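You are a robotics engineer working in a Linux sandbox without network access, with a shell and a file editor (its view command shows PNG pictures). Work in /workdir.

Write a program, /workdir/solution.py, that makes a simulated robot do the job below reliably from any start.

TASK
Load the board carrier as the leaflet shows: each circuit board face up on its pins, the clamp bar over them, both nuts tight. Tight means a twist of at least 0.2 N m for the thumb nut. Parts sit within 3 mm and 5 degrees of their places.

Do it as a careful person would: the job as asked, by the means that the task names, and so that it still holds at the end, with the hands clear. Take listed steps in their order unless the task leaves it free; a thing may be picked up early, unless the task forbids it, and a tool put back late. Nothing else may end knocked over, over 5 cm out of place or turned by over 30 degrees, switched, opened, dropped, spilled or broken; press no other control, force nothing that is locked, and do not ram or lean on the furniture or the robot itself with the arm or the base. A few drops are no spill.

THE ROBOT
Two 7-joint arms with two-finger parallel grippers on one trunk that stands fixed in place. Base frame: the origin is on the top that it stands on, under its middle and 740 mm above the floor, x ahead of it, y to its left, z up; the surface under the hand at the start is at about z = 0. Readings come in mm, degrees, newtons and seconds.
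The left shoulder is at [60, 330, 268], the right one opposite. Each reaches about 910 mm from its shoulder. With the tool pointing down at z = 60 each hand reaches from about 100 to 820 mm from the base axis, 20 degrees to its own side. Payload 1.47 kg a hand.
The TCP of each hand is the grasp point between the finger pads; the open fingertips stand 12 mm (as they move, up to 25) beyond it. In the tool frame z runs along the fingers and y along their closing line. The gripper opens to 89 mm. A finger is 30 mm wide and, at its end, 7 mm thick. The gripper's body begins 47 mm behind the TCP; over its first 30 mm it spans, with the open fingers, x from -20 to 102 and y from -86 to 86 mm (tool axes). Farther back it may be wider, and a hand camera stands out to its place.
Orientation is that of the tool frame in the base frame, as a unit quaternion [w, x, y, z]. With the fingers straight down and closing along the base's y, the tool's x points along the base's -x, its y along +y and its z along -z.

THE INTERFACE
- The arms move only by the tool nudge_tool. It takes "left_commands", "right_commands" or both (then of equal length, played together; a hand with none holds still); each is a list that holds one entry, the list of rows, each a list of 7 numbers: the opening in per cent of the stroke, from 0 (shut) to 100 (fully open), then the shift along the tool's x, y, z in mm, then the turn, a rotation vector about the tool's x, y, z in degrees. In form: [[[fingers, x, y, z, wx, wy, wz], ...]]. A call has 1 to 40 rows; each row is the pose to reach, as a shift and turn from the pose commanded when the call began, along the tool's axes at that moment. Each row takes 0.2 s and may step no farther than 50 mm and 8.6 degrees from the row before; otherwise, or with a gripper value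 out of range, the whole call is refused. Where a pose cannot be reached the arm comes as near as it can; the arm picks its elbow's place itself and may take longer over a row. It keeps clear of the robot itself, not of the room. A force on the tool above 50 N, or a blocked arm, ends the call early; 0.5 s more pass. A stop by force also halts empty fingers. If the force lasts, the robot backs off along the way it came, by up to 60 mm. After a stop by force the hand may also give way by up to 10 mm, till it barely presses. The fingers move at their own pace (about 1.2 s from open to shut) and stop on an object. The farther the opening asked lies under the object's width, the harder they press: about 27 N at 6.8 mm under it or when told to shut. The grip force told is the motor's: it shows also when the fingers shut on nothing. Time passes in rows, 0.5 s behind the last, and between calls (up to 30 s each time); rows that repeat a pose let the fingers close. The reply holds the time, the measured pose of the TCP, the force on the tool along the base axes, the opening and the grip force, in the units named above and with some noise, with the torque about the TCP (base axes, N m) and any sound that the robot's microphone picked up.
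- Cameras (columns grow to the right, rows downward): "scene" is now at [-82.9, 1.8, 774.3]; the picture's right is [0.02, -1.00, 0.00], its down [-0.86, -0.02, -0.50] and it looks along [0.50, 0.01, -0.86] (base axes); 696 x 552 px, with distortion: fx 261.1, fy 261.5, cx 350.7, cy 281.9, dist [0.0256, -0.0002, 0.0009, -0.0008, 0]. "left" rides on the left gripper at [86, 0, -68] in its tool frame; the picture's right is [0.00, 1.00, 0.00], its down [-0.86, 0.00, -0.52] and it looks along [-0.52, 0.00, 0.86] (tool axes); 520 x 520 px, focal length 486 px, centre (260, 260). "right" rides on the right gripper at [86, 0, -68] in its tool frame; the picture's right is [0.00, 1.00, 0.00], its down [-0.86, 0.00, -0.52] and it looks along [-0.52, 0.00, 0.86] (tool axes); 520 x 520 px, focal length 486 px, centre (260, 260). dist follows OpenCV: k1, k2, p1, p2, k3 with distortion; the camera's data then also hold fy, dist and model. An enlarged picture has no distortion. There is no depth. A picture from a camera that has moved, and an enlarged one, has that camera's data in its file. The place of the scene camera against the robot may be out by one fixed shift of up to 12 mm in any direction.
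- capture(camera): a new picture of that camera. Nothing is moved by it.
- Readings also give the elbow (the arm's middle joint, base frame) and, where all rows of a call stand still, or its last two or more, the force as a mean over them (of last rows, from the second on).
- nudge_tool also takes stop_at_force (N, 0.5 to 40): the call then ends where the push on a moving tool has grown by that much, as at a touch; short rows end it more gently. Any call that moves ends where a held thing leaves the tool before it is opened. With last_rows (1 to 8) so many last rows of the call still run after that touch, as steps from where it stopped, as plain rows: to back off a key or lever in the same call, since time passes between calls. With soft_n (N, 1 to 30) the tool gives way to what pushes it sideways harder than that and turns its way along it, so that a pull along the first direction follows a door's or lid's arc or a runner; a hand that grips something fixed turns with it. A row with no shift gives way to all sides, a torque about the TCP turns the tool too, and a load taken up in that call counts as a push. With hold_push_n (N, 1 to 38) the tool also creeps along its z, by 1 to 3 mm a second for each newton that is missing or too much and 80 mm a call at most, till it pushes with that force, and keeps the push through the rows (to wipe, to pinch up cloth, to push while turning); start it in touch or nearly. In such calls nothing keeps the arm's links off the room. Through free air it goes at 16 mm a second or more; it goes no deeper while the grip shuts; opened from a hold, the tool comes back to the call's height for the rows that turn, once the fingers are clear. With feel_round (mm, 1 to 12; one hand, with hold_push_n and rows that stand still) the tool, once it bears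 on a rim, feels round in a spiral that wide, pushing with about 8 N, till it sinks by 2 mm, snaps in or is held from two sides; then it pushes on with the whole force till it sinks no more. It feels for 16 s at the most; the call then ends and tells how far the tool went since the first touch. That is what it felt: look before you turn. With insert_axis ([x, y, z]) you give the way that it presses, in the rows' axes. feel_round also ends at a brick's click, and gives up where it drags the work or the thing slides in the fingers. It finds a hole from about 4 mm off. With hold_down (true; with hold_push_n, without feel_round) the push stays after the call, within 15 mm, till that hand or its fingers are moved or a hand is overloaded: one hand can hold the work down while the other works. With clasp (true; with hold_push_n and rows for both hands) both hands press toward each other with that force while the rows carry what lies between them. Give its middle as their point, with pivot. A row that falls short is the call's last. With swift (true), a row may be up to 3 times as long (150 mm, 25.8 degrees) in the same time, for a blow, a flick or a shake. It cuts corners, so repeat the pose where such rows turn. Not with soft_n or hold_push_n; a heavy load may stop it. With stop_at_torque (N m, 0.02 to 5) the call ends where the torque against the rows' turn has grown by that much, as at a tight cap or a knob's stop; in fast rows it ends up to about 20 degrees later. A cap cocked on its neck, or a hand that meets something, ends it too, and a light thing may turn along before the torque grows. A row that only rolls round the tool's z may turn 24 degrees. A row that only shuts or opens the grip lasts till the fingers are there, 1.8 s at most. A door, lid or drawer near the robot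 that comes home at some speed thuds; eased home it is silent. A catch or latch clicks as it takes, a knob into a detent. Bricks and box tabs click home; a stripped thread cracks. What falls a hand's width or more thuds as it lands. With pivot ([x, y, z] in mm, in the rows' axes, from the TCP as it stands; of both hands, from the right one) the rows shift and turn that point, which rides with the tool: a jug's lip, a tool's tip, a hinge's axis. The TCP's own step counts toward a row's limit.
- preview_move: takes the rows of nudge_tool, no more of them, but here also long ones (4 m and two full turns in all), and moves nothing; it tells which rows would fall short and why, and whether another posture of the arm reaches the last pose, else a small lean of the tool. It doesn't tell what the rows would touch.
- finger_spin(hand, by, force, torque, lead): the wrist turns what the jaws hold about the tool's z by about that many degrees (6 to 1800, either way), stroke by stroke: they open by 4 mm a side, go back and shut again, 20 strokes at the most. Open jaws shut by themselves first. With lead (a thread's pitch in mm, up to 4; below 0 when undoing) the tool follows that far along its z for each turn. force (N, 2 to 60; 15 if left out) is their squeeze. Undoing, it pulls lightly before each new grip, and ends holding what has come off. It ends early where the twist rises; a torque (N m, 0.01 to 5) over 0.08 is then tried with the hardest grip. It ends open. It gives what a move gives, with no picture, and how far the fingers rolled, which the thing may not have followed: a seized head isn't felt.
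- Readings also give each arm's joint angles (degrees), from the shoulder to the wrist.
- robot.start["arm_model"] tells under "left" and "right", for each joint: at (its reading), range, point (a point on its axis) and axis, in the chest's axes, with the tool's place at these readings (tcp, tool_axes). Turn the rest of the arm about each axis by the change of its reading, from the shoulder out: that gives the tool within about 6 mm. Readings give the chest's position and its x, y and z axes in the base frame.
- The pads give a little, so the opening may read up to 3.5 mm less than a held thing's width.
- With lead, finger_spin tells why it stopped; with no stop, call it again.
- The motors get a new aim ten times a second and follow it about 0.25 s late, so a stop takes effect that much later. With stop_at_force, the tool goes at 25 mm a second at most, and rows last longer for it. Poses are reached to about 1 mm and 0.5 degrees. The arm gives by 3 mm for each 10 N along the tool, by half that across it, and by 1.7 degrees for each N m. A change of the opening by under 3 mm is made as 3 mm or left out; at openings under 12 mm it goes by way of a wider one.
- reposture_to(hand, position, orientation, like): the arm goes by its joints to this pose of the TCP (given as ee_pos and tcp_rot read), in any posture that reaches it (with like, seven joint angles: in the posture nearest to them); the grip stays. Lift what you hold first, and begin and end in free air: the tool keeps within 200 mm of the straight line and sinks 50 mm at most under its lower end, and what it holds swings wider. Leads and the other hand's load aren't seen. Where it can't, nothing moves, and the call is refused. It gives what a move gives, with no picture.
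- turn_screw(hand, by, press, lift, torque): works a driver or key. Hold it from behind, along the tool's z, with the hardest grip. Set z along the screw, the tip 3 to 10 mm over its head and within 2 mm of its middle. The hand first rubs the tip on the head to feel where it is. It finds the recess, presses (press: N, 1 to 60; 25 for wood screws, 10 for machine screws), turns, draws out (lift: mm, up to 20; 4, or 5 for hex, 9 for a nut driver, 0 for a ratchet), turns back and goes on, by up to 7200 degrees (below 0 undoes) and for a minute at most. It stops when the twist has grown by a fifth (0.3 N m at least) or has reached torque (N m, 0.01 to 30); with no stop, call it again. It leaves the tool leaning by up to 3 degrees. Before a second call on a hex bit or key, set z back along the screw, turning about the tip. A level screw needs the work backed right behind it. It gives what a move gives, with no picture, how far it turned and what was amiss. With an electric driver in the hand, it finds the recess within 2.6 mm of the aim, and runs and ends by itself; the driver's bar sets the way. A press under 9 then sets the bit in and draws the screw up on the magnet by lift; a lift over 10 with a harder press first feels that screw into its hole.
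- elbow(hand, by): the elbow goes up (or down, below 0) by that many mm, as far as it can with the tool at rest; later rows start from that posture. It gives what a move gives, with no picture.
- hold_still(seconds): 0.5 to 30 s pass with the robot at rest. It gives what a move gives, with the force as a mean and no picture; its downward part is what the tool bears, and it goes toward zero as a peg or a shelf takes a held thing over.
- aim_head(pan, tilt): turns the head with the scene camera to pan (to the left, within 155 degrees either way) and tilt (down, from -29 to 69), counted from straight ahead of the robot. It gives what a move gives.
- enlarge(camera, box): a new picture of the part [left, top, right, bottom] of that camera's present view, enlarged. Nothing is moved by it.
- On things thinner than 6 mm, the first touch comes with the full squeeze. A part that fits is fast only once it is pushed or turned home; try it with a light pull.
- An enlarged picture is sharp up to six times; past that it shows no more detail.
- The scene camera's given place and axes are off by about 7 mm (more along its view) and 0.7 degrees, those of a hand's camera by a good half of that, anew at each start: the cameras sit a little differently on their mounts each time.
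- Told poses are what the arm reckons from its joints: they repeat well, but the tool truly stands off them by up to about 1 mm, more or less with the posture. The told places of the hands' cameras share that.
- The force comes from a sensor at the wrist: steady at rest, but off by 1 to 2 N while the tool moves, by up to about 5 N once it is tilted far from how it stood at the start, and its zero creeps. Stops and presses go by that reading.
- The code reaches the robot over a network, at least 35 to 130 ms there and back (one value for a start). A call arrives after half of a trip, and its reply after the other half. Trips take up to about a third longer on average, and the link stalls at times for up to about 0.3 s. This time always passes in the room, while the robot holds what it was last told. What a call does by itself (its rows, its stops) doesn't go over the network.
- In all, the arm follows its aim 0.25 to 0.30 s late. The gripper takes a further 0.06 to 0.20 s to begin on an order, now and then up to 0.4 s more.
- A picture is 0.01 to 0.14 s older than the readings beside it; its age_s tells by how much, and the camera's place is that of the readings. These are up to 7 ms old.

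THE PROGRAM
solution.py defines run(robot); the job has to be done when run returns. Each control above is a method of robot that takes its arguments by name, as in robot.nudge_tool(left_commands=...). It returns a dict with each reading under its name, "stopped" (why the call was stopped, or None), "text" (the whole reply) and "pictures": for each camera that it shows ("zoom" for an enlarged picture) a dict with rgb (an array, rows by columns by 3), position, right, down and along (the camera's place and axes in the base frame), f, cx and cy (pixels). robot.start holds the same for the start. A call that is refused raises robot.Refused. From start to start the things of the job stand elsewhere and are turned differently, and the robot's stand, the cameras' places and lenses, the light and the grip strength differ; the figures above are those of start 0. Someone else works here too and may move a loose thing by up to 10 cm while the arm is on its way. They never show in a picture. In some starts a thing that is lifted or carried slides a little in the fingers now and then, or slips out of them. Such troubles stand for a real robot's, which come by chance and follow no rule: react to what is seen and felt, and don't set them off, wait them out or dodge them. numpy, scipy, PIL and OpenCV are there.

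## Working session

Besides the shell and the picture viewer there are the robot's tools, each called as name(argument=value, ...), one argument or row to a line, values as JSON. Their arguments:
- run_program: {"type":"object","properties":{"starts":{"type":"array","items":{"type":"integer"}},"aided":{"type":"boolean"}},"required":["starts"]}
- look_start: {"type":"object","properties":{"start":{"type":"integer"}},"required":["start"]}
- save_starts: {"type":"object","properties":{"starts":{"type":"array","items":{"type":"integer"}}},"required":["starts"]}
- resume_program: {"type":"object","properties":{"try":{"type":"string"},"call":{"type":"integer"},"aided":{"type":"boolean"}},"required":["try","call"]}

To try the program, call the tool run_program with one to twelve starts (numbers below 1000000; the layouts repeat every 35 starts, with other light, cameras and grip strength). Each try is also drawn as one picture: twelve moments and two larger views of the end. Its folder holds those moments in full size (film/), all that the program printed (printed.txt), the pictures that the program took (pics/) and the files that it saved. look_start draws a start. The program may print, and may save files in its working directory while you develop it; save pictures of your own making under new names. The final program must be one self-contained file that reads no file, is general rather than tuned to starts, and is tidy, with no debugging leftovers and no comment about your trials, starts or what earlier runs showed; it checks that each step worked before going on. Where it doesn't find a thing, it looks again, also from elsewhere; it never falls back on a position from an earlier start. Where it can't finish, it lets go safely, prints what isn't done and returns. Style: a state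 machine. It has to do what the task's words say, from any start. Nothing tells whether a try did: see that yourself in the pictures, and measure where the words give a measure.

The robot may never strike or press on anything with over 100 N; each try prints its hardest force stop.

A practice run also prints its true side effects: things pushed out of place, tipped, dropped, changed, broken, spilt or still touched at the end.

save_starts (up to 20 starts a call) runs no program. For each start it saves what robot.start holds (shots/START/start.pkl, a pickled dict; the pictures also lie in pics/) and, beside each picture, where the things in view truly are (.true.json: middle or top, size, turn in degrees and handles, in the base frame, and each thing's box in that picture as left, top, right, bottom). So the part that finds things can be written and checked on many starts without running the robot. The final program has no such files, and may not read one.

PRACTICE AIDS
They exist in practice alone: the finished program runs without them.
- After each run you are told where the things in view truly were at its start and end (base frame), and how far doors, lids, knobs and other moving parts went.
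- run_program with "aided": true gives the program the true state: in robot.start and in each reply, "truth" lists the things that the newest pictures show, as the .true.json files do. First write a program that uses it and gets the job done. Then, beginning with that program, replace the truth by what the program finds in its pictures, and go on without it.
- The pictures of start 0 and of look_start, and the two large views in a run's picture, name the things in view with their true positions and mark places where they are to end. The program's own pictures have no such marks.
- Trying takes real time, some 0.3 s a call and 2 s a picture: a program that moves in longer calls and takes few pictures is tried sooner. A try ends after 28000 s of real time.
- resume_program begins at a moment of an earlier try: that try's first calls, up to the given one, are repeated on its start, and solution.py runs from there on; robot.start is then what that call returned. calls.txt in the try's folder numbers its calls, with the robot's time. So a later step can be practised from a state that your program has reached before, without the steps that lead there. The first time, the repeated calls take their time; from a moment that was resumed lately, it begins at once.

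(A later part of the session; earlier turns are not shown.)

```bash
cd /workdir && cat dev/p3.py
```

```text
# ---------------------------------------------------------------- the arms and the room

PARKED = np.array([70.0, 0.0, -60.0, 75.0, 0.0, 105.0, 0.0])
STROKE = 89.0
LEAST_ROOM = 6.0
ROLL_LIMIT = 155.0


class Setback(Exception):
    """A step didn't work."""


def tip_reach(opening):
    """How far the fingertips stand beyond the TCP."""
    return float(np.interp(opening, [0, 27, 34, 41, 50, 58, 67, 89],
                           [24.2, 25.0, 24.6, 24.1, 22.7, 21.3, 19.4, 12.3]))


def spins(axis, angles):
    return Rotation.from_rotvec(np.outer(angles, axis), degrees=True).as_matrix()


def times(matrices, vectors):
    return np.einsum('...ij,...j->...i', matrices, vectors)


class Chain:
    """The kinematics of an arm, for many postures at once."""

    def __init__(self, model, chest):
        self.range = np.array(model['range'], float)
        self.points = np.array(model['point'], float) + chest
        self.axes = np.array([axis / np.linalg.norm(axis) for axis in np.array(model['axis'], float)])
        self.tool = np.eye(4)
        self.tool[:3, :3], self.tool[:3, 3] = np.transpose(model['tool_axes']), model['tcp'] + chest
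        self.tool, self.points, self.axes = (a[0] for a in self.forward(-np.array([model['at']])))
        self.signs = np.sign(self.axes[np.arange(7), [2, 1, 2, 1, 2, 1, 2]])

    def forward(self, postures):
        """The tool's poses, and a point on each joint's axis and that axis."""
        frames, points, axes = np.tile(np.eye(4), (len(postures), 1, 1)), [], []
        for axis, point, angles in zip(self.axes, self.points, postures.T):
            points.append(frames[:, :3, :3] @ point + frames[:, :3, 3])
            axes.append(frames[:, :3, :3] @ axis)
            link = np.tile(np.eye(4), (len(postures), 1, 1))
            link[:, :3, :3] = spins(axis, angles)
            link[:, :3, 3] = point - link[:, :3, :3] @ point
            frames = frames @ link
        return frames @ self.tool, np.stack(points, 1), np.stack(axes, 1)

    def postures(self, pose):
        """The postures that reach a pose, by stepping through the last joint's range."""
        y_axis, z_axis = np.eye(3)[1:]
        shoulder, elbow, wrist, flange = self.points[[0, 3, 4, 6]]
        upper, fore = shoulder - elbow, wrist - elbow
        last = np.arange(-156.0, 157.0, 2.0)
        hand = pose @ inverse(self.tool)
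        link = hand[:3, :3] @ spins(self.axes[6], -last)
        span = times(link.transpose(0, 2, 1), shoulder - carry(hand, flange)) - (wrist - flange)
        cosine = (upper @ upper + fore @ fore - np.sum(span ** 2, 1)) / (
            2 * np.linalg.norm(upper) * np.linalg.norm(fore))
        bend = np.degrees(np.arctan2(upper[0], upper[2]) - np.arctan2(fore[0], fore[2])
                          - np.arccos(np.clip(cosine, -1, 1))) % 360
        folded = spins(y_axis, -bend) @ upper - fore
        sine = -span[:, 1] / (folded[:, 0] + 1e-9)
        roll = np.degrees(np.arcsin(np.clip(sine, -1, 1)))
        rolled = times(spins(z_axis, -roll), folded)
        pitch = wrap(np.degrees(np.arctan2(rolled[:, 0], rolled[:, 2]) - np.arctan2(span[:, 0], span[:, 2])))
        arm = link @ (spins(y_axis, bend) @ spins(z_axis, roll) @ spins(y_axis, pitch)).transpose(0, 2, 1)
        found = np.vstack([np.c_[
            np.degrees(np.arctan2(side * arm[:, 1, 2], side * arm[:, 0, 2])),
            side * np.degrees(np.arccos(np.clip(arm[:, 2, 2], -1, 1))),
            np.degrees(np.arctan2(side * arm[:, 2, 1], -side * arm[:, 2, 0])),
            bend, roll, pitch, last * self.signs[6]] * self.signs for side in (1, -1)])
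        inside = np.all((found > self.range[:, 0] + 8) & (found < self.range[:, 1] - 8), axis=1)
        return found[inside & np.tile((np.abs(cosine) < 0.97) & (np.abs(sine) < 0.9), 2)]


def gaps(balls, others):
    """For each set of balls (x, y, z, radius), its least distance from the others."""
    offsets = balls[..., :, None, :3] - others[..., None, :, :3]
    distances = np.sqrt(np.einsum('...i,...i->...', offsets, offsets))
    return (distances - balls[..., :, None, 3] - others[..., None, :, 3]).min(axis=(-1, -2))


class Room:
    """What the arms must keep off: the cabinet, the back wall, the leaflet and the head's post."""
    POST = np.array([(0, 0, 20, 54), (0, 0, 60, 45), (-40, 0, 100, 30), (-80, 0, 105, 35), (-110, 0, 774, 100)]
                    + [(x, y, 97, 12) for x in (10, 28, 45, 62) for y in (-15, 15)]
                    + [(22 - z / 4, 0, z, 26) for z in range(125, 700, 40)], float)

    def __init__(self):
        self.cabinet, self.leaflet, self.carrier, self.pan = 480.0, None, None, 3.0

    def post(self, pan):
        """Balls round the post, which turns with the head."""
        return np.c_[carry(pose_at(yaw=pan), self.POST[:, :3]), self.POST[:, 3]]

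    def clearance(self, balls):
        places, radii = balls[..., :3], balls[..., 3]
        distance = np.minimum(self.cabinet - places[..., 1], BENCH_FAR - places[..., 0])
        if self.leaflet is not None:
            face = carry(inverse(self.leaflet), places)
            behind = carry(inverse(level(self.leaflet, 0)), places)[..., 1] - LEAFLET_DEEP
            off = np.maximum.reduce([face[..., 2], behind, places[..., 2] - LEAFLET_TALL])
            beside = np.abs(face[..., 0]) - LEAFLET_WIDE / 2
            distance = np.minimum(distance, np.hypot(np.maximum(off, 0), np.maximum(beside, 0)))
        return np.minimum((distance - radii).min(axis=-1), gaps(balls, self.post(self.pan)))

    def headroom(self, balls):
        """How high each set of balls stays over the carrier and the lower things round it."""
        tops = STUD_TOP
        if self.carrier is not None:
            beside = np.abs(carry(inverse(self.carrier), balls[..., :3])[..., :2]) - np.divide(CARRIER_SIZE, 2)
            tops = np.where(beside.max(axis=-1) < balls[..., 3], STUD_TOP, NUT_TALL)
        return (balls[..., 2] - balls[..., 3] - tops).min(axis=-1)


@dataclass
class Plan:
    cost: float
    posture: np.ndarray


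class Rig:
    """The robot, with its newest readings."""

    def __init__(self, robot):
        self.robot, self.readings, self.room = robot, robot.start, Room()
        self.arms = {side: Arm(self, side) for side in ('left', 'right')}

    def call(self, control, **arguments):
        try:
            reply = getattr(self.robot, control)(**arguments)
        except self.robot.Refused as refusal:
            raise Setback(f'{control} was refused: {refusal}') from refusal
        if 'left_ee_pos' in reply:
            self.readings = reply
        return reply

    def picture(self, camera, box=None):
        if box is None:
            return self.call('capture', camera=camera)['pictures'][camera]
        return self.call('enlarge', camera=camera, box=[int(b) for b in box])['pictures']['zoom']


class Arm:
    """One arm with its gripper and its camera."""

    def __init__(self, rig, side):
        self.rig, self.side, self.out = rig, side, 1 if side == 'left' else -1
        self.chain = Chain(rig.readings['arm_model'][side], np.array(rig.readings['chest position']))
        self.fingers, self.aim = 100.0, self.pose   # as last commanded
        self.base = pose_at(*self.chain.points[0, :2])
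        self.mount = np.eye(4)          # the camera's mounting error
        self.load = np.zeros((0, 4))    # balls round what is held, in the tool's frame

    def reading(self, name):
        return np.array(self.rig.readings[f'{self.side}_{name}'], float)

    @property
    def other(self):
        return self.rig.arms['right' if self.side == 'left' else 'left']

    @property
    def posture(self):
        return self.reading('joint angles')

    @property
    def opening(self):
        return float(self.reading('opening'))

    @property
    def pose(self):
        pose = np.eye(4)
        pose[:3, :3] = Rotation.from_quat(np.roll(self.reading('tcp_rot'), -1)).as_matrix()
        pose[:3, 3] = self.reading('ee_pos')
        return pose

    def body(self, postures, opening, load):
        """The tool's poses, and balls round the arm's trunk end, its middle, the hand and the fingers."""
        tools, points, axes = self.chain.forward(np.atleast_2d(postures))
        shoulder, top, elbow, wrist = (points[:, i] for i in (1, 2, 3, 4))
        plate, housing, cuff = (self.out * d * axes[:, i] for i, d in ((1, -75), (3, 78), (5, 68)))
        upper, fore = top - shoulder, axes[:, 4] * -self.out

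        def on_arm(*pairs):
            return np.stack([np.c_[place, np.full(len(place), radius)] for place, radius in pairs], 1)

        def on_tool(*groups):
            balls = np.vstack(groups)
            places = balls[:, :3] @ tools[:, :3, :3].transpose(0, 2, 1) + tools[:, None, :3, 3]
            return np.concatenate([places, np.broadcast_to(balls[:, 3:], (*places.shape[:2], 1))], -1)

        trunk = on_arm(*[(shoulder - (0, 0, down), 74) for down in (0, 60, 120, 180, 240)],
                       *[(shoulder + plate + t * upper, 58) for t in (0, 0.22, 0.44)],
                       *[(shoulder + t * upper, 50) for t in (0.55, 0.78)])
        middle = on_arm((top, 50), (elbow, 52), (elbow + housing, 62),
                        ((elbow + housing + wrist - 240 * fore) / 2, 55),
                        *[(wrist - back * fore, 46) for back in (0, 130, 190, 250)],
                        (wrist + cuff, 46), (wrist + 0.8 * cuff - 70 * fore, 40))
        finger, knuckle = opening / 2 + 6, 40 + 0.3 * opening
        hand = on_tool([(0, s * knuckle, -62, 20) for s in (-1, 1)], [(3, s * 25, -75, 32) for s in (-1, 1)],
                       [(0, s * 16, -120, 38) for s in (-1, 1)], [(90, 0, -72, 26), (55, 0, -105, 16)],
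                       [(0, 0, -168, 42), (0, -55, -162, 14), (0, 0, -210, 45), (0, 0, -250, 45)])
        fingers = on_tool([(x, s * finger, z, 12) for s in (-1, 1) for x in (-7, 7) for z in (12, -8)],
                          [(0, s * (finger + 3), -28, 19) for s in (-1, 1)], load)
        return tools, trunk, middle, hand, fingers

    def balls(self, posture):
        return np.vstack([group[0] for group in self.body(posture, self.opening, self.load)[1:]])

    def clearance(self, postures, opening, load, other_posture):
        """The least room that each posture leaves, and the tool's poses."""
        tools, trunk, middle, hand, fingers = self.body(postures, opening, load)
        high, end = np.concatenate([middle, hand], 1), np.concatenate([hand, fingers], 1)
        moving = np.concatenate([trunk[:, 5:], middle, end], 1)
        return np.minimum.reduce([
            self.rig.room.clearance(moving), gaps(end, trunk), gaps(moving, self.other.balls(other_posture)),
            2 * self.rig.room.headroom(high)]), tools

    def options(self, pose, opening, load):
        """The postures that reach a pose while the other arm is parked, and what each costs."""
        postures = self.chain.postures(pose)
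        if not len(postures):
            return postures, np.zeros(0)
        room, _ = self.clearance(postures, opening, load, PARKED)
        beyond = np.maximum(np.abs(postures[:, [0, 2, 3, 6]]) - (120, 100, 164, 125), 0) / (20, 20, 5, 20)
        cost = (postures[:, 4] / 30) ** 2 + (np.maximum(50 - room, 0) / 14) ** 2 + (beyond ** 2).sum(axis=1)
        return postures, np.where(room > LEAST_ROOM, cost, np.inf)

    def plan(self, poses, opening, load=np.zeros((0, 4)), near=None):
        """The best posture for the first pose from which the others are in easy reach, or None."""
        first, cost = self.options(poses[0], opening, load)
        weights = np.array([0.2, 1, 0.2, 1, 2, 1, 0.0])
        for pose in poses[1:]:
            postures, more = self.options(pose, opening, load)
            if not len(first) or not len(postures):
                return None
            changes = np.abs(first[:, None] - postures) @ weights
            cost = cost + more[changes.argmin(axis=1)] + (np.maximum(changes.min(axis=1) - 40, 0) / 10) ** 2
        if not np.isfinite(cost).any():
            return None
        change = np.abs(first - (self.posture if near is None else near))
        best = np.argmin(cost / len(poses) + change[:, :3].sum(axis=1) / 150)
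        return Plan(float(cost[best] / len(poses)), first[best])

    def way_cost(self, postures):
        """What a way through these postures costs; infinite if it isn't clear."""
        path = np.vstack([np.linspace(a, b, int(np.abs(b - a).max() / 4) + 3)
                          for a, b in zip(postures, postures[1:])])
        room, tools = self.clearance(path, self.opening, self.load, self.other.posture)
        heights = tools[:, 2, 3]
        if room.min() < min(LEAST_ROOM, room[0] - 1) or heights.min() < min(heights[0], heights[-1]) - 5:
            return np.inf
        rise = heights.max() - max(heights[0], heights[-1]) if len(self.load) else 0
        return len(postures) + (max(min(35, room[0], room[-1]) - room.min(), 0) / 8) ** 2 + rise / 20

    def stop_off(self, posture, pull, height):
        """A posture like this one, with the tool at a height and drawn toward the open middle."""
        pose = self.chain.forward(posture[None])[0][0]
        pose[:2, 3] += pull * ((350, 60 * self.out) - pose[:2, 3])
        pose[2, 3] = height
        postures, cost = self.options(pose, self.opening, self.load)
        if not np.isfinite(cost).any():
            return posture
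        return postures[np.argmin(cost + np.abs(postures - posture).sum(axis=1) / 25)]

    def route(self, goal):
        """The postures by which to get to the goal."""
        start = self.posture
        if self.way_cost([start, goal]) < 3:
            return [goal]
        ends = self.chain.forward(np.array([start, goal]))[0][:, 2, 3]
        ways = [[goal]]
        for shares in ([0.5], [0.3, 0.7], [0.05, 0.5, 0.95]):
            ways += [[self.stop_off(start + t * (goal - start), pull, np.interp(t, (0, 1), ends) + lift)
                      for t in shares] + [goal] for pull in (0, 0.3, 0.7) for lift in (5, 60, 180)]
            costs = [self.way_cost([start] + way) for way in ways]
            if min(costs) < len(shares) + 5:
                break
        if not np.isfinite(min(costs)):
            raise Setback(f'the {self.side} arm has no clear way')
        return ways[int(np.argmin(costs))]

    def reposture(self, posture):
        """Go by the joints to a posture. If that is refused, come down on it from above, or go in two legs."""
        pose = self.chain.forward(posture[None])[0][0]
        orientation = np.roll(Rotation.from_matrix(pose[:3, :3]).as_quat(), 1).tolist()
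        for lift in (0, 15, 35, 70):
            try:
                reply = self.rig.call('reposture_to', hand=self.side, orientation=orientation,
                                      position=raised(pose, lift)[:3, 3].tolist(), like=posture.tolist())
            except Setback as refusal:
                dbg('print', 'refused', self.posture, posture, lift, refusal)
                continue
            dbg('go', self, posture, pose, reply)
            self.aim = self.pose if reply['stopped'] else raised(pose, lift)
            if reply['stopped']:
                raise Setback(f'the {self.side} arm was stopped: {reply["stopped"]}')
            if lift:
                self.glide(pose)
            return
        if np.abs(posture - self.posture).max() < 30:
            raise Setback(f'the {self.side} arm finds no way')
        self.reposture((self.posture + posture) / 2)
        self.reposture(posture)

    def go(self, goal):
        for posture in self.route(goal):
            self.reposture(posture)

    def park(self):
        parked = self.chain.forward(PARKED[None])[0][0]
        if np.abs(self.pose - parked).max() > 20 or np.abs(self.posture - PARKED)[3:].max() > 10:
            self.go(PARKED)

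    def travel(self, plan):
        """Make way with the other arm and go to a planned posture."""
        self.other.park()
        self.go(plan.posture)
        reply = self.rig.call('hold_still', seconds=0.5)
        dbg('move', self, self.aim, reply)

    def nudge(self, steps, **options):
        rows = [[self.fingers, *map(float, step)] for step in steps]
        return self.rig.call('nudge_tool', **{f'{self.side}_commands': [rows]}, **options)

    def move(self, target, pace=20.0, **options):
        """Go straight to a pose nearby, `pace` mm a row. Gives why it stopped short, or None."""
        start = self.aim
        step = as_step(inverse(start) @ target)
        count = int(np.clip(np.ceil(max(np.linalg.norm(step[:3]) / pace, np.linalg.norm(step[3:]) / 6)), 1, 38))
        reply = self.nudge(np.outer([*np.arange(1, count + 1) / count, 1], step), **options)
        dbg('move', self, target, reply)
        self.aim = target
        if reply['stopped']:
            share = step[:3] @ (inverse(start) @ self.pose)[:3, 3] / max(step[:3] @ step[:3], 1e-6)
            self.aim = start @ stepped(np.eye(4), np.clip(share, 0, 1) * step)
        if np.linalg.norm(self.aim[:3, 3] - self.pose[:3, 3]) > 3:
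            self.aim = self.pose
        return reply['stopped']

    def glide(self, target, pace=20.0):
        """Go straight to a pose nearby through free air."""
        stopped = self.move(target, pace)
        if stopped or np.linalg.norm(self.pose[:3, 3] - target[:3, 3]) > 6:
            raise Setback(f'the {self.side} hand fell short: {stopped}')

    def rise(self, height):
        """Go straight up to a height."""
        if self.aim[2, 3] < height - 1:
            self.glide(raised(self.aim, height - self.aim[2, 3]))

    def free_roll(self, sense, opening, posture):
        """How far the hand can roll about its z from a posture: clockwise for 1, back for -1."""
        angles = np.arange(0.0, 2 * ROLL_LIMIT, 5)
        postures = posture - np.outer(angles, np.eye(7)[6]) * self.out * sense
        room, _ = self.clearance(postures, opening, self.load[:0], PARKED)
        free = (room > min(LEAST_ROOM, room[0] - 0.2)) & (-self.out * sense * postures[:, 6] <= ROLL_LIMIT)
        return float(angles[np.argmin(np.r_[free[1:], False])])

    def roll(self, angle, pitch=0.0, **options):
        """Roll about the tool's z, following a thread. Gives the angle gone, and why it stopped short."""
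        count, wrist = int(np.ceil(abs(angle) / 24)), self.posture[6]
        shares = [*np.arange(1, count + 1) / count, 1, 1]
        reply = self.nudge(np.outer(shares, [0, 0, pitch * angle / 360, 0, 0, angle]), **options)
        if reply['stopped']:
            roughly = self.out * (wrist - self.posture[6])
            angle = roughly + wrap(yaw_of(inverse(self.aim) @ self.pose) - roughly)
        self.aim = self.aim @ pose_at(z=pitch * angle / 360, yaw=angle)
        dbg('roll', self, angle, reply)
        return angle, reply['stopped']

    def set_opening(self, opening):
        self.fingers = float(np.clip(opening / STROKE * 100, 0, 100))
        reply = self.nudge(np.zeros((3, 6)))
        dbg('grip', self, opening, reply)

    def look(self):
        """A view of the hand's camera, without the fingers."""
        view = View(self.rig.picture(self.side), self.mount)
        inner, tip = self.opening / 2 - 0.5, tip_reach(self.opening) + 2
        for side in (-1, 1):
            view.hide(carry(self.pose, [(x, side * (inner + y), z) for x in (-17, 17) for y, z in (
                (0, tip), (10, tip), (17, tip - 14), (22, -20), (0, -20))]))
        dbg('view', self.side, view)
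        return view
```

```bash
cd /workdir && sed -n 1,450p dev/p4.py
```

```text
# ---------------------------------------------------------------- the job

@dataclass
class Handling:
    """How a part that lies in a certain way is found and taken."""
    tops: tuple             # heights at which its top may be found, the usual one first
    lying: tuple            # the spread of a fit when it lies free
    good: float             # the score from which it is believed to be seen
    fair: float             # and from which it is believed to be still there
    yaws: dict              # of the hand against the part, and what each costs
    depth: float            # of the fingertips under its top
    floor: float            # the deepest that the corner of a leaning fingertip may go
    least: float            # the least bite that holds it
    leans: tuple = (0, 15, -15, 28, -28)    # of the hand, the best first; above 0 its camera rises
    shifts: tuple = (0,)    # of the fingertips from its middle, along the tool's x
    aside: float = 0.0      # how far along the tool's x the camera looks at it from
    entry: float = 0.0      # how far over its seat it meets the pins or studs
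    gripped: tuple = ANYHOW     # the spread of a fit when it is held in the usual grip
    flip: tuple = ()        # if it lies the wrong way: the roll and the lean of the hand that tip it over
    handicap: float = 0.0   # by how much it must outscore the other ways of lying


BAR_TOP = PAD_TOP + BOARD_THICK + BAR_THICK
BOARD = Handling((REST_TOP + BOARD_THICK, BOARD_THICK, PIN_TOP), ANYHOW, 0.7, 0.55,
                 {90: 0, -90: 0, 0: 3, 180: 3}, 7.5, 10, 1, shifts=(0, 8, -8, 16, -16),
                 entry=PIN_TOP - PAD_TOP, gripped=(0.7, 20, 8, 12, 4, 1.5))
BAR = Handling((BAR_THICK, BAR_TOP), (20, 20, 8, 0.1, 3, 20), 0.78, 0.7, {0: 0, 180: 0}, 9, 9, 2, aside=110,
               entry=STUD_TOP - BAR_TOP + BAR_THICK, gripped=(0.01, 20, 8, 0.1, 12, 20))
ROLLED_BAR = replace(BAR, tops=(20, 40), lying=(20, 20, 8, 5, 3, 20), good=0.7, fair=0.55, flip=(0, 0),
                     handicap=0.05)
NUT = Handling((NUT_TALL, NUT_TALL + BAR_TOP), (20, 20, 8, 0.1, 0.1, 20), 0.74, 0.52,
               dict.fromkeys(range(0, 360, 30), 0), 11.5, 15, 3, entry=STUD_TOP - BAR_TOP)
FALLEN_NUT = replace(NUT, leans=(-28, -15, 0, 15), flip=(0, 62))
LYING_NUT = replace(FALLEN_NUT, tops=(2 * HEAD_RADIUS, 42, 60), lying=(20, 20, 8, 0.1, 0.1, 40),
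                    yaws={0: 0}, depth=24, floor=26, least=9, shifts=(3,))
HANDLING = {
    **dict.fromkeys(BOARD_SIZES, BOARD),
    **{f'{kind} overturned': replace(BOARD, good=0.88, fair=0.6, leans=(-28, -22), flip=(0, 80), handicap=0.35)
       for kind in BOARD_SIZES},
    'bar': BAR,
    'bar askew': ROLLED_BAR,
    'bar on its edge': replace(ROLLED_BAR, good=0.8, handicap=0.08),
    'bar on its side': replace(BAR, tops=(28, 55), depth=12, floor=12, least=4, leans=(0,), flip=(40, 0),
                               handicap=0.1),
    'nut': NUT,
    'nut overturned': replace(FALLEN_NUT, depth=16.5, floor=18, least=6.5),
    'nut on its side': LYING_NUT,
    'nut leaning': replace(LYING_NUT, flip=(0, 38), handicap=0.05)}
LOOK_HEIGHT = 60.0
SAFE_HEIGHT = 110.0
PLAY = 9.0                  # by how much the fingers open wider than the part, and are told to shut narrower
# Points in a finger, from its opening of PLAY to its grip: across it, outward, and from its tip.
FINGER = np.array([(x, y, z) for x in range(-15, 16, 3) for y in (1, 6, 11.5, 18.5) for z in range(0, -31, -5)
                   if y < 12 or z <= -10])
HELD = 0.52                 # the score from which a part that is felt between the fingers is also seen there
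SEATED = 2.8                # how far over its seat a part may stop
BAR_THREADED = 7.5          # lower than this the bar is on both studs, and slides down once it is let go
FEELS = [(0, 0, 0), (0, 0.7, 0), (0, -0.7, 0), (0.7, 0, 0), (-0.7, 0, 0), (0, 0, 0.3), (0, 0, -0.3),
         (1.6, 0, 0), (-1.6, 0, 0), (0, 1.6, 0), (0, -1.6, 0)]     # shifts and turns to try where it catches
PITCH = 1.0
SNUG, FIRM, TIGHT = 0.1, 0.23, 0.45     # N m
PATIENCE = 12               # setbacks in a row
MOST_TRIES = 30             # of going for one part
MOST_TIME = 3000.0


@dataclass
class Grip:
    way: tuple          # the hand's yaw, lean and shift
    pose: np.ndarray    # of the tool, in the part's frame
    width: float        # 0 for shut fingertips that press on its top
    endwise: bool       # a board is held by its ends
    grounded: bool      # the fingertips meet something before their full depth
    cost: float

    @property
    def opening(self):
        """Of the fingers as they come and go."""
        return (self.width or 40) + PLAY


@dataclass(eq=False)
class Part:
    name: str
    kind: str
    seat: np.ndarray            # in the carrier's frame
    side: int = 0               # where it waits: 1 on the left, -1 on the right
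    home: np.ndarray = None     # where it was first seen
    place: np.ndarray = None    # where it was last known to be
    form: str = None            # its kind, and how it lies there unless that is the right way up
    seen: bool = False
    done: bool = False
    tight: bool = False

    @property
    def shape(self):
        return SHAPES[self.form or self.kind]

    @property
    def handling(self):
        return HANDLING[self.form or self.kind]

    def note(self, place, form):
        self.place, self.form, self.seen = place, form, True
        self.home = place if self.home is None else self.home

    def grip(self, way, ground):
        """The grip with the hand at this yaw, lean and shift, as deep as the ground lets the fingers go."""
        (yaw, lean, shift), handling = way, self.handling
        width, length = self.shape.size[:2][::1 if yaw % 180 == 90 else -1]
        facing = pose_at(yaw=yaw) @ FINGERS_DOWN
        depth = min(handling.depth, handling.floor - 15 * abs(np.sin(np.radians(lean))))
        tips = pose_at(shift, 0, depth) @ turned([0, lean, 0])
        fingers = np.vstack([(FINGER + (0, width / 2, 0)) * (1, side, 1) for side in (-1, 1)])
        lift = max(ground.depths(carry(self.place @ facing @ tips, fingers)).max() / self.place[2, 2], 0)
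        tips = raised(tips, -lift)

        # A fingertip's corner catches a low edge; its rounded end rides up over it.
        along, _, under = carry(tips, np.linspace((-15, 0, 0), (15, 0, 0), 31)).T
        beside = np.abs(along) < (length / 2 - 2 if self.shape.period else 4)
        bite = under[beside].max(initial=0) - (0 if lean and beside[under.argmax()] else 2)
        cost = np.inf
        if bite >= handling.least:
            spare = (bite - handling.least) / max(handling.least / 3, 1)
            cost = (handling.yaws[yaw] + abs(lean - handling.leans[0]) / 4 + abs(shift) / 40
                    + 12 / (1 + spare) ** 2 + (along[beside & (under > 0)].mean() / 10) ** 2)
        return Grip(way, facing @ tips @ pose_at(z=-tip_reach(width)), width, handling.yaws[yaw] > 0, lift > 0, cost)

    def press(self, yaw, lean):
        """The shut fingertips on the part's highest level, as a grip of no width."""
        body = carry(self.place, self.shape.corners())
        tips = pose_at(*body[:, :2].mean(axis=0), body[:, 2].max(), yaw_of(self.place) + yaw) @ FINGERS_DOWN
        tool = tips @ turned([0, lean, 0]) @ pose_at(12 * np.sign(lean), 0, -tip_reach(0))
        return Grip((yaw, lean, 0), inverse(self.place) @ tool, 0, False, True, 40 + lean + 3 * (yaw % 180 > 0))

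    def load(self, in_hand):
        """Balls round the part, in the tool's frame."""
        wide, long, _ = self.shape.size
        places = np.unique([(t * max(wide - long, 0) / 2, 0, -5) for t in np.linspace(-1, 1, 9)], axis=0)
        return np.c_[carry(in_hand, places), np.full(len(places), np.hypot(min(wide, long), long) / 2)]

    def alike(self, pose):
        """This pose, and the others in which the part looks the same."""
        return [pose @ pose_at(yaw=yaw) for yaw in np.arange(0, 360, self.shape.period or 30)]

    def off(self, pose, other):
        """By how many mm and degrees two poses of the part differ."""
        step = min((as_step(inverse(other) @ each) for each in self.alike(pose)), key=lambda s: abs(s[5]))
        return np.linalg.norm(step[:3]), np.linalg.norm(step[3:] if self.shape.period else step[3:5])


def visit(pose, aside):
    """The tool's poses for work at a pose: where it looks from, the pose itself, and its way out."""
    return [pose @ pose_at(aside, 0, -LOOK_HEIGHT), pose, pose @ pose_at(z=-LOOK_HEIGHT)]


class State(Enum):
    SURVEY = auto()
    CALIBRATE = auto()
    LOCATE = auto()
    CHOOSE = auto()
    REVIEW = auto()
    HUNT = auto()
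    APPROACH = auto()
    DRAG = auto()
    GRASP = auto()
    CARRY = auto()
    INSERT = auto()
    STAGE = auto()
    TURN_OVER = auto()
    WIND = auto()
    VERIFY = auto()
    RECOVER = auto()
    PUT_BACK = auto()
    FINISH = auto()


class Job:
    """The state machine. Each state is the method of its name, and gives the next state."""

    def __init__(self, robot):
        self.rig = Rig(robot)
        self.arms = list(self.rig.arms.values())
        self.parts = [Part(f'{kind} board on pad {index + 1}', kind, pad_seat(index), side)
                      for index, (kind, _, _, side) in enumerate(PADS)]
        self.parts += [Part('clamp bar', 'bar', BAR_SEAT), Part('first nut', 'nut', nut_seat(-1)),
                       Part('second nut', 'nut', nut_seat(1))]
        self.boards, self.bar, self.nuts = self.parts[:-3], self.parts[-3], self.parts[-2:]
        self.part = self.arm = self.grip = self.in_hand = self.carrier = self.scene_error = None
        self.scene, self.reviewed = [], False
        self.misses = []        # kinds and places where a close look found no such part
        self.unsearched = []    # spots that the hunt for the part has yet to look at
        self.tried = []         # the ways in which the part has been gone for, and where
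        self.setbacks = 0
        self.free_twist = 0.0   # what the torque sensor reads with open fingers

    def run(self, state=State.SURVEY):
        while state is not State.FINISH and self.rig.readings['clock'] < MOST_TIME:
            dbg('state', state, self)
            try:
                state = getattr(self, state.name.lower())()
            except Setback as setback:
                print(f'{state.name.lower()}: {setback}')
                self.setbacks += 1
                state = State.RECOVER if self.setbacks <= PATIENCE else State.FINISH
        dbg('state', State.FINISH, self)
        self.finish()

    def seat(self, part):
        return self.carrier @ part.seat

    def carrier_shape(self):
        return carrier_shape([i for i, board in enumerate(self.boards) if board.done])

    def ground(self):
        """What the fingers may meet besides the part: the carrier, the rests and the other parts."""
        boxes = [(self.carrier, CARRIER_SIZE)] + [(level(self.seat(nut), STUD_TOP), (6, 6)) for nut in self.nuts]
        for board in self.boards:
            size, pad = np.array(BOARD_SIZES[board.kind]), level(self.seat(board), PAD_TOP)
            boxes += [(pad, size - PAD_INSET)]
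            boxes += [(pad @ pose_at(*hole, PIN_TOP - PAD_TOP), (6, 6)) for hole in board_holes(*size)]
            if board.home is not None:
                boxes += [(level(board.home, REST_PLATE), REST_CELL),
                          (level(board.home, REST_TOP), size - REST_INSET)]
        return Ground(boxes + [(part.place, part.shape.size[:2]) for part in self.parts
                               if part is not self.part and part.home is not None])

    # ------------------------------------------------------------ finding

    def photograph(self):
        """The scene camera's whole view, and the bench in three enlarged pieces."""
        whole = View(self.rig.picture('scene'))
        views = [whole]
        for y in (-330, 40, 410):
            pixels = whole.project(np.array([(x, y + dy, 0) for x in (60, 700) for dy in (-210, 210)]))
            box = np.r_[np.maximum(pixels.min(0), 0), np.minimum(pixels.max(0), whole.clear.shape[::-1])]
            views.append(View(self.rig.picture('scene', box)))
        for view in views:
            view.camera = view.told @ (np.eye(4) if self.scene_error is None else self.scene_error)
            dbg('view', 'scene', view)
        return views

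    def survey(self):
        """Clear the view and find the carrier."""
        calibrated, room, left = self.scene_error is not None, self.rig.room, self.rig.arms['left']
        if not calibrated:
            room.cabinet = max(room.cabinet, (left.balls(left.posture) @ (0, 1, 0, 1)).max() + 15)
        for arm in self.arms:
            arm.park()
        if not calibrated:
            self.rig.call('aim_head', pan=room.pan, tilt=60 + 4 * (self.setbacks % 3))
        self.scene = self.photograph()
        shape, views = self.carrier_shape(), self.scene[1:]
        shapes = [shape, carrier_shape(range(len(PADS)))] if calibrated else []
        found = [fit(each, self.carrier, views, RESTING, 6.0) for each in shapes]
        if all(sighting.score < 0.8 for sighting in found):
            found += search(shape, views, (120, 560, -280, 380), PLATE_TOP, RESTING if calibrated else SCENE)
        best = max(found, key=lambda sighting: sighting.score, default=None)
        dbg('fit', 'carrier', shape, best, self.scene[2])
        if best is None or best.score < 0.65:
            raise Setback("the carrier isn't seen")
        self.carrier = level(best.pose, PLATE_TOP) if calibrated else best.pose
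        if calibrated:
            return State.LOCATE
        return State.SURVEY if self.turn_post_away() else State.CALIBRATE

    def turn_post_away(self):
        """Choose another pan if the post's bracket would be in the way of turning a nut."""
        room = self.rig.room
        studs = np.array([(*self.seat(nut)[:2, 3], 97, 0) for nut in self.nuts])
        pan = next((pan for pan in (room.pan, 20, -20, 35, -35) if gaps(studs, room.post(pan)) > 54), room.pan)
        changed, room.pan = pan != room.pan, pan
        return changed

    def map_room(self):
        room, edge = self.rig.room, find_bench_edge(self.scene[0])
        leaflet = find_leaflet(self.scene[0], (420, 640, -300, 320))
        room.cabinet = 480.0 if edge is None else edge
        room.leaflet = room.leaflet if leaflet is None else leaflet
        dbg('print', 'room', room.cabinet, room.leaflet is not None and as_step(level(room.leaflet, 0)))

    def calibrate(self):
        """Learn how the three cameras sit, from their views of the empty carrier."""
        self.map_room()
        seen, self.carrier = self.carrier, level(self.carrier, PLATE_TOP)
        for arm in self.arms[::-1]:
            self.arm = arm
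            self.calibrate_hand()
        self.scene_error = inverse(self.scene[0].told) @ self.carrier @ inverse(seen) @ self.scene[0].camera
        dbg('print', 'scene error', as_step(self.scene_error))
        for view in self.scene:
            view.camera = view.told @ self.scene_error
        self.map_room()
        self.rig.room.carrier = self.carrier
        for part in self.parts:
            part.place = pose_at(y=400 * part.side) @ self.seat(part)
        self.setbacks = 0
        return State.LOCATE

    def calibrate_hand(self):
        arm, plans = self.arm, []
        for yaw in range(0, 360, 20):
            pose = pose_at(*self.carrier[:2, 3], 165 + 10 * self.setbacks, yaw) @ FINGERS_DOWN @ pose_at(x=70)
            plans += filter(None, [arm.plan([pose], STROKE)])
        plans = sorted((plan for plan in plans if plan.cost < 4), key=lambda plan: plan.posture[6])
        if len(plans) < 5:
            raise Setback(f"the {arm.side} hand can't get round the carrier")
        shape, views, poses = self.carrier_shape(), [], []
        for index in np.linspace(0, len(plans) - 1, 4).round().astype(int):
            arm.travel(plans[index])
            view = arm.look()
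            found = search(shape, [view], around(self.carrier, 50), PLATE_TOP, SCENE, 1,
                           yaw_of(self.carrier) + np.arange(-4, 5))
            if found and found[0].score > 0.75:
                views.append(view)
                poses.append(found[0].pose)
        if len(views) < 3:
            raise Setback(f"the {arm.side} camera doesn't show the carrier")
        sighting, mount = calibrate(shape, PLATE_TOP, views, poses)
        dbg('fit', 'carrier', shape, sighting, views[0])
        dbg('print', 'mount', arm.side, as_step(mount))
        if sighting.score < 0.75:
            raise Setback(f"the {arm.side} camera can't be calibrated")
        arm.mount, self.carrier = mount, sighting.pose

    def bench(self):
        """The region in which the parts may lie."""
        cabinet = self.rig.room.cabinet
        return 70, 700, max(cabinet - BENCH_WIDE, -580), min(cabinet, 660)

    def leaflet_body(self):
        """The leaflet's corners, in a list that is empty if it wasn't found. Its pictures look like parts."""
        leaflet = self.rig.room.leaflet
        return [] if leaflet is None else [carry(leaflet, LEAFLET.corners() + (0, LEAFLET_LONG / 2, 0))]

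    def locate(self):
        """Find the loose parts in the scene camera's views."""
        fitted = [carry(self.seat(part), part.shape.corners(3)) for part in self.parts if part.done]
        views = [view.without(self.leaflet_body() + fitted) for view in self.scene[1:]]
        loose = [part for part in self.parts if not part.done]
        kinds = sorted({part.kind for part in loose})
        found = [(sighting, kind) for kind in kinds
                 for sighting in search(SHAPES[kind], views, self.bench(), HANDLING[kind].tops[0], RESTING, 6)]
        dbg('print', 'found', [(k[:3], *np.round(as_step(s.pose)[[0, 1, 5]]).astype(int).tolist(), round(float(s.score), 2)) for s, k in found if s.score > 0.8])
        known, poses = list(self.misses), {kind: [] for kind in kinds}
        for sighting, kind in sorted(found, key=lambda pair: -pair[0].score):
            rivals = [place for other, place in known if (other == 'bar') == (kind == 'bar')]
            if sighting.score > 0.85 and sighting.seen > 0.5 and all(apart(sighting.pose, r) > 24 for r in rivals):
                poses[kind].append(sighting.pose)
                known.append((kind, sighting.pose))
        for kind in kinds:
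            parts = [part for part in loose if part.kind == kind]
            distances = np.array([[apart(part.place, pose) for pose in poses[kind]] for part in parts])
            pairs = dict(zip(*linear_sum_assignment(distances)))
            for index, part in enumerate(parts):
                part.seen = False
                if index in pairs:
                    part.note(poses[kind][pairs[index]], kind)
        return State.CHOOSE

    def review(self):
        """Before the bar covers them, check that all the boards are still in their seats."""
        self.survey()
        views = [view.without([carry(self.bar.place, self.bar.shape.corners(3))]) for view in self.scene[1:]]
        for board in self.boards:
            sighting = fit(board.shape, self.seat(board), views, LEVEL, 4.0)
            dbg('print', 'review', board.name, sighting.score, sighting.seen, board.off(sighting.pose, self.seat(board)))
            board.done = sighting.score > 0.7 and board.off(sighting.pose, self.seat(board))[0] < 2.5
        self.reviewed = all(board.done for board in self.boards)
        return State.LOCATE

    def candidates(self, view, near, radius):
        """Sightings of the part, however it lies, within a radius of a pose; each with its form."""
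        part = self.part
        family = self.nuts if part in self.nuts else self.boards if part in self.boards else []
        others = [other for other in family if other is not part and (other.done or other.seen)]
        apart_from_others = view.without(self.leaflet_body() + [carry(other.place, other.shape.corners(3)) for other in others])
        if part in self.boards:
            view = view.without(self.leaflet_body())
            for other in others:
                view.hide_edges(other.shape, fit(other.shape, other.place, [view], LEVEL).pose)
        else:
            view = apart_from_others
        for reach in (2.5, 9.0):
            yield fit(part.shape, part.place, [view], part.handling.lying, reach), part.form or part.kind
        for form in (form for form in HANDLING if form.startswith(part.kind)):
            shape, spread = SHAPES[form], HANDLING[form].lying
            if part in self.boards:
                yield from ((fit(shape, pose, [view], spread), form) for pose in red_patches(shape, apart_from_others))
            if part not in self.boards or form == part.kind:    # by its outline, a board's back looks like a pad
                yield from ((sighting, form) for top in HANDLING[form].tops
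                            for sighting in search(shape, [view], around(near, radius), top, spread))

    def sight(self, view, near, radius):
        """Look for the part in a hand's view and note how it lies. Gives whether it is there."""
        part, ground, believed = self.part, self.ground(), []
        for sighting, form in self.candidates(view, near, radius):
            pose, handling = sighting.pose, HANDLING[form]
            depths = ground.depths(carry(pose, SHAPES[form].underside()))
            astray = max(-depths.max(), np.percentile(depths, 80))      # afloat, or sunk in the ground
            merit = sighting.score - 0.012 * max(astray - 2, 0) - 0.2 * (1 - sighting.seen) * (part is not self.bar)
            expected = part.seen and (apart(pose, near) < 12 if part in self.nuts else
                                      form == part.form and max(part.off(pose, near)) < 5)
            dbg('candidate', form, sighting, merit)
            if merit > (handling.fair if expected else handling.good) and sighting.seen > 0.45:
                believed.append((merit - handling.handicap, pose, form))
                if expected and believed[-1][0] > 0.95:
                    break
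        dbg('sightings', view)
        if not believed:
            return False
        merit, pose, form = max(believed, key=itemgetter(0))
        if tilt_of(pose) < 3:
            top = next((top for top in HANDLING[form].tops if abs(top - pose[2, 3]) < 2), pose[2, 3])
            pose = level(fit(SHAPES[form], level(pose, top), [view], LEVEL, 1.8).pose, top)
        dbg('fit', form.replace(' ', '_'), SHAPES[form], Sighting(pose, merit, 1), view)
        part.note(pose, form)
        return True

    def hunt(self):
        """Look for the part with the hands' cameras: where it was from three sides, then all over the bench."""
        _, _, right, left = self.bench()
        if not self.unsearched:
            spots = [pose_at(x, y) for x in (170, 370, 570) for y in np.linspace(right + 100, left - 100, 6)]
            self.unsearched = 3 * [self.part.place] + sorted(spots, key=lambda spot: apart(spot, self.part.place))
        while self.unsearched:
            spot, looks = self.unsearched.pop(0), []
            for arm, aside in product(self.arms, (0, 40, -40, 80, -80, 130, -130, 180)):
                heading = 120 * len(self.unsearched) + 50 * self.setbacks + aside
                plan = arm.plan([pose_at(*spot[:2, 3], 210, heading) @ FINGERS_DOWN @ pose_at(x=80)], STROKE)
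                looks += [(plan.cost + apart(spot, arm.base) / 150 + abs(aside) / 20, plan, arm)] if plan else []
            if not looks:
                continue
            _, plan, self.arm = min(looks, key=itemgetter(0))
            self.arm.set_opening(STROKE)
            self.arm.travel(plan)
            if self.sight(self.arm.look(), spot, 150):
                self.misses = []
                return State.APPROACH
        raise Setback(f"the {self.part.name} isn't seen anywhere")

    def doubt(self, why):
        """Stop believing in the part's place."""
        self.part.seen = False
        self.misses.append((self.part.kind, self.part.place))
        return Setback(f'the {self.part.name} {why}')

    # ------------------------------------------------------------ taking
```

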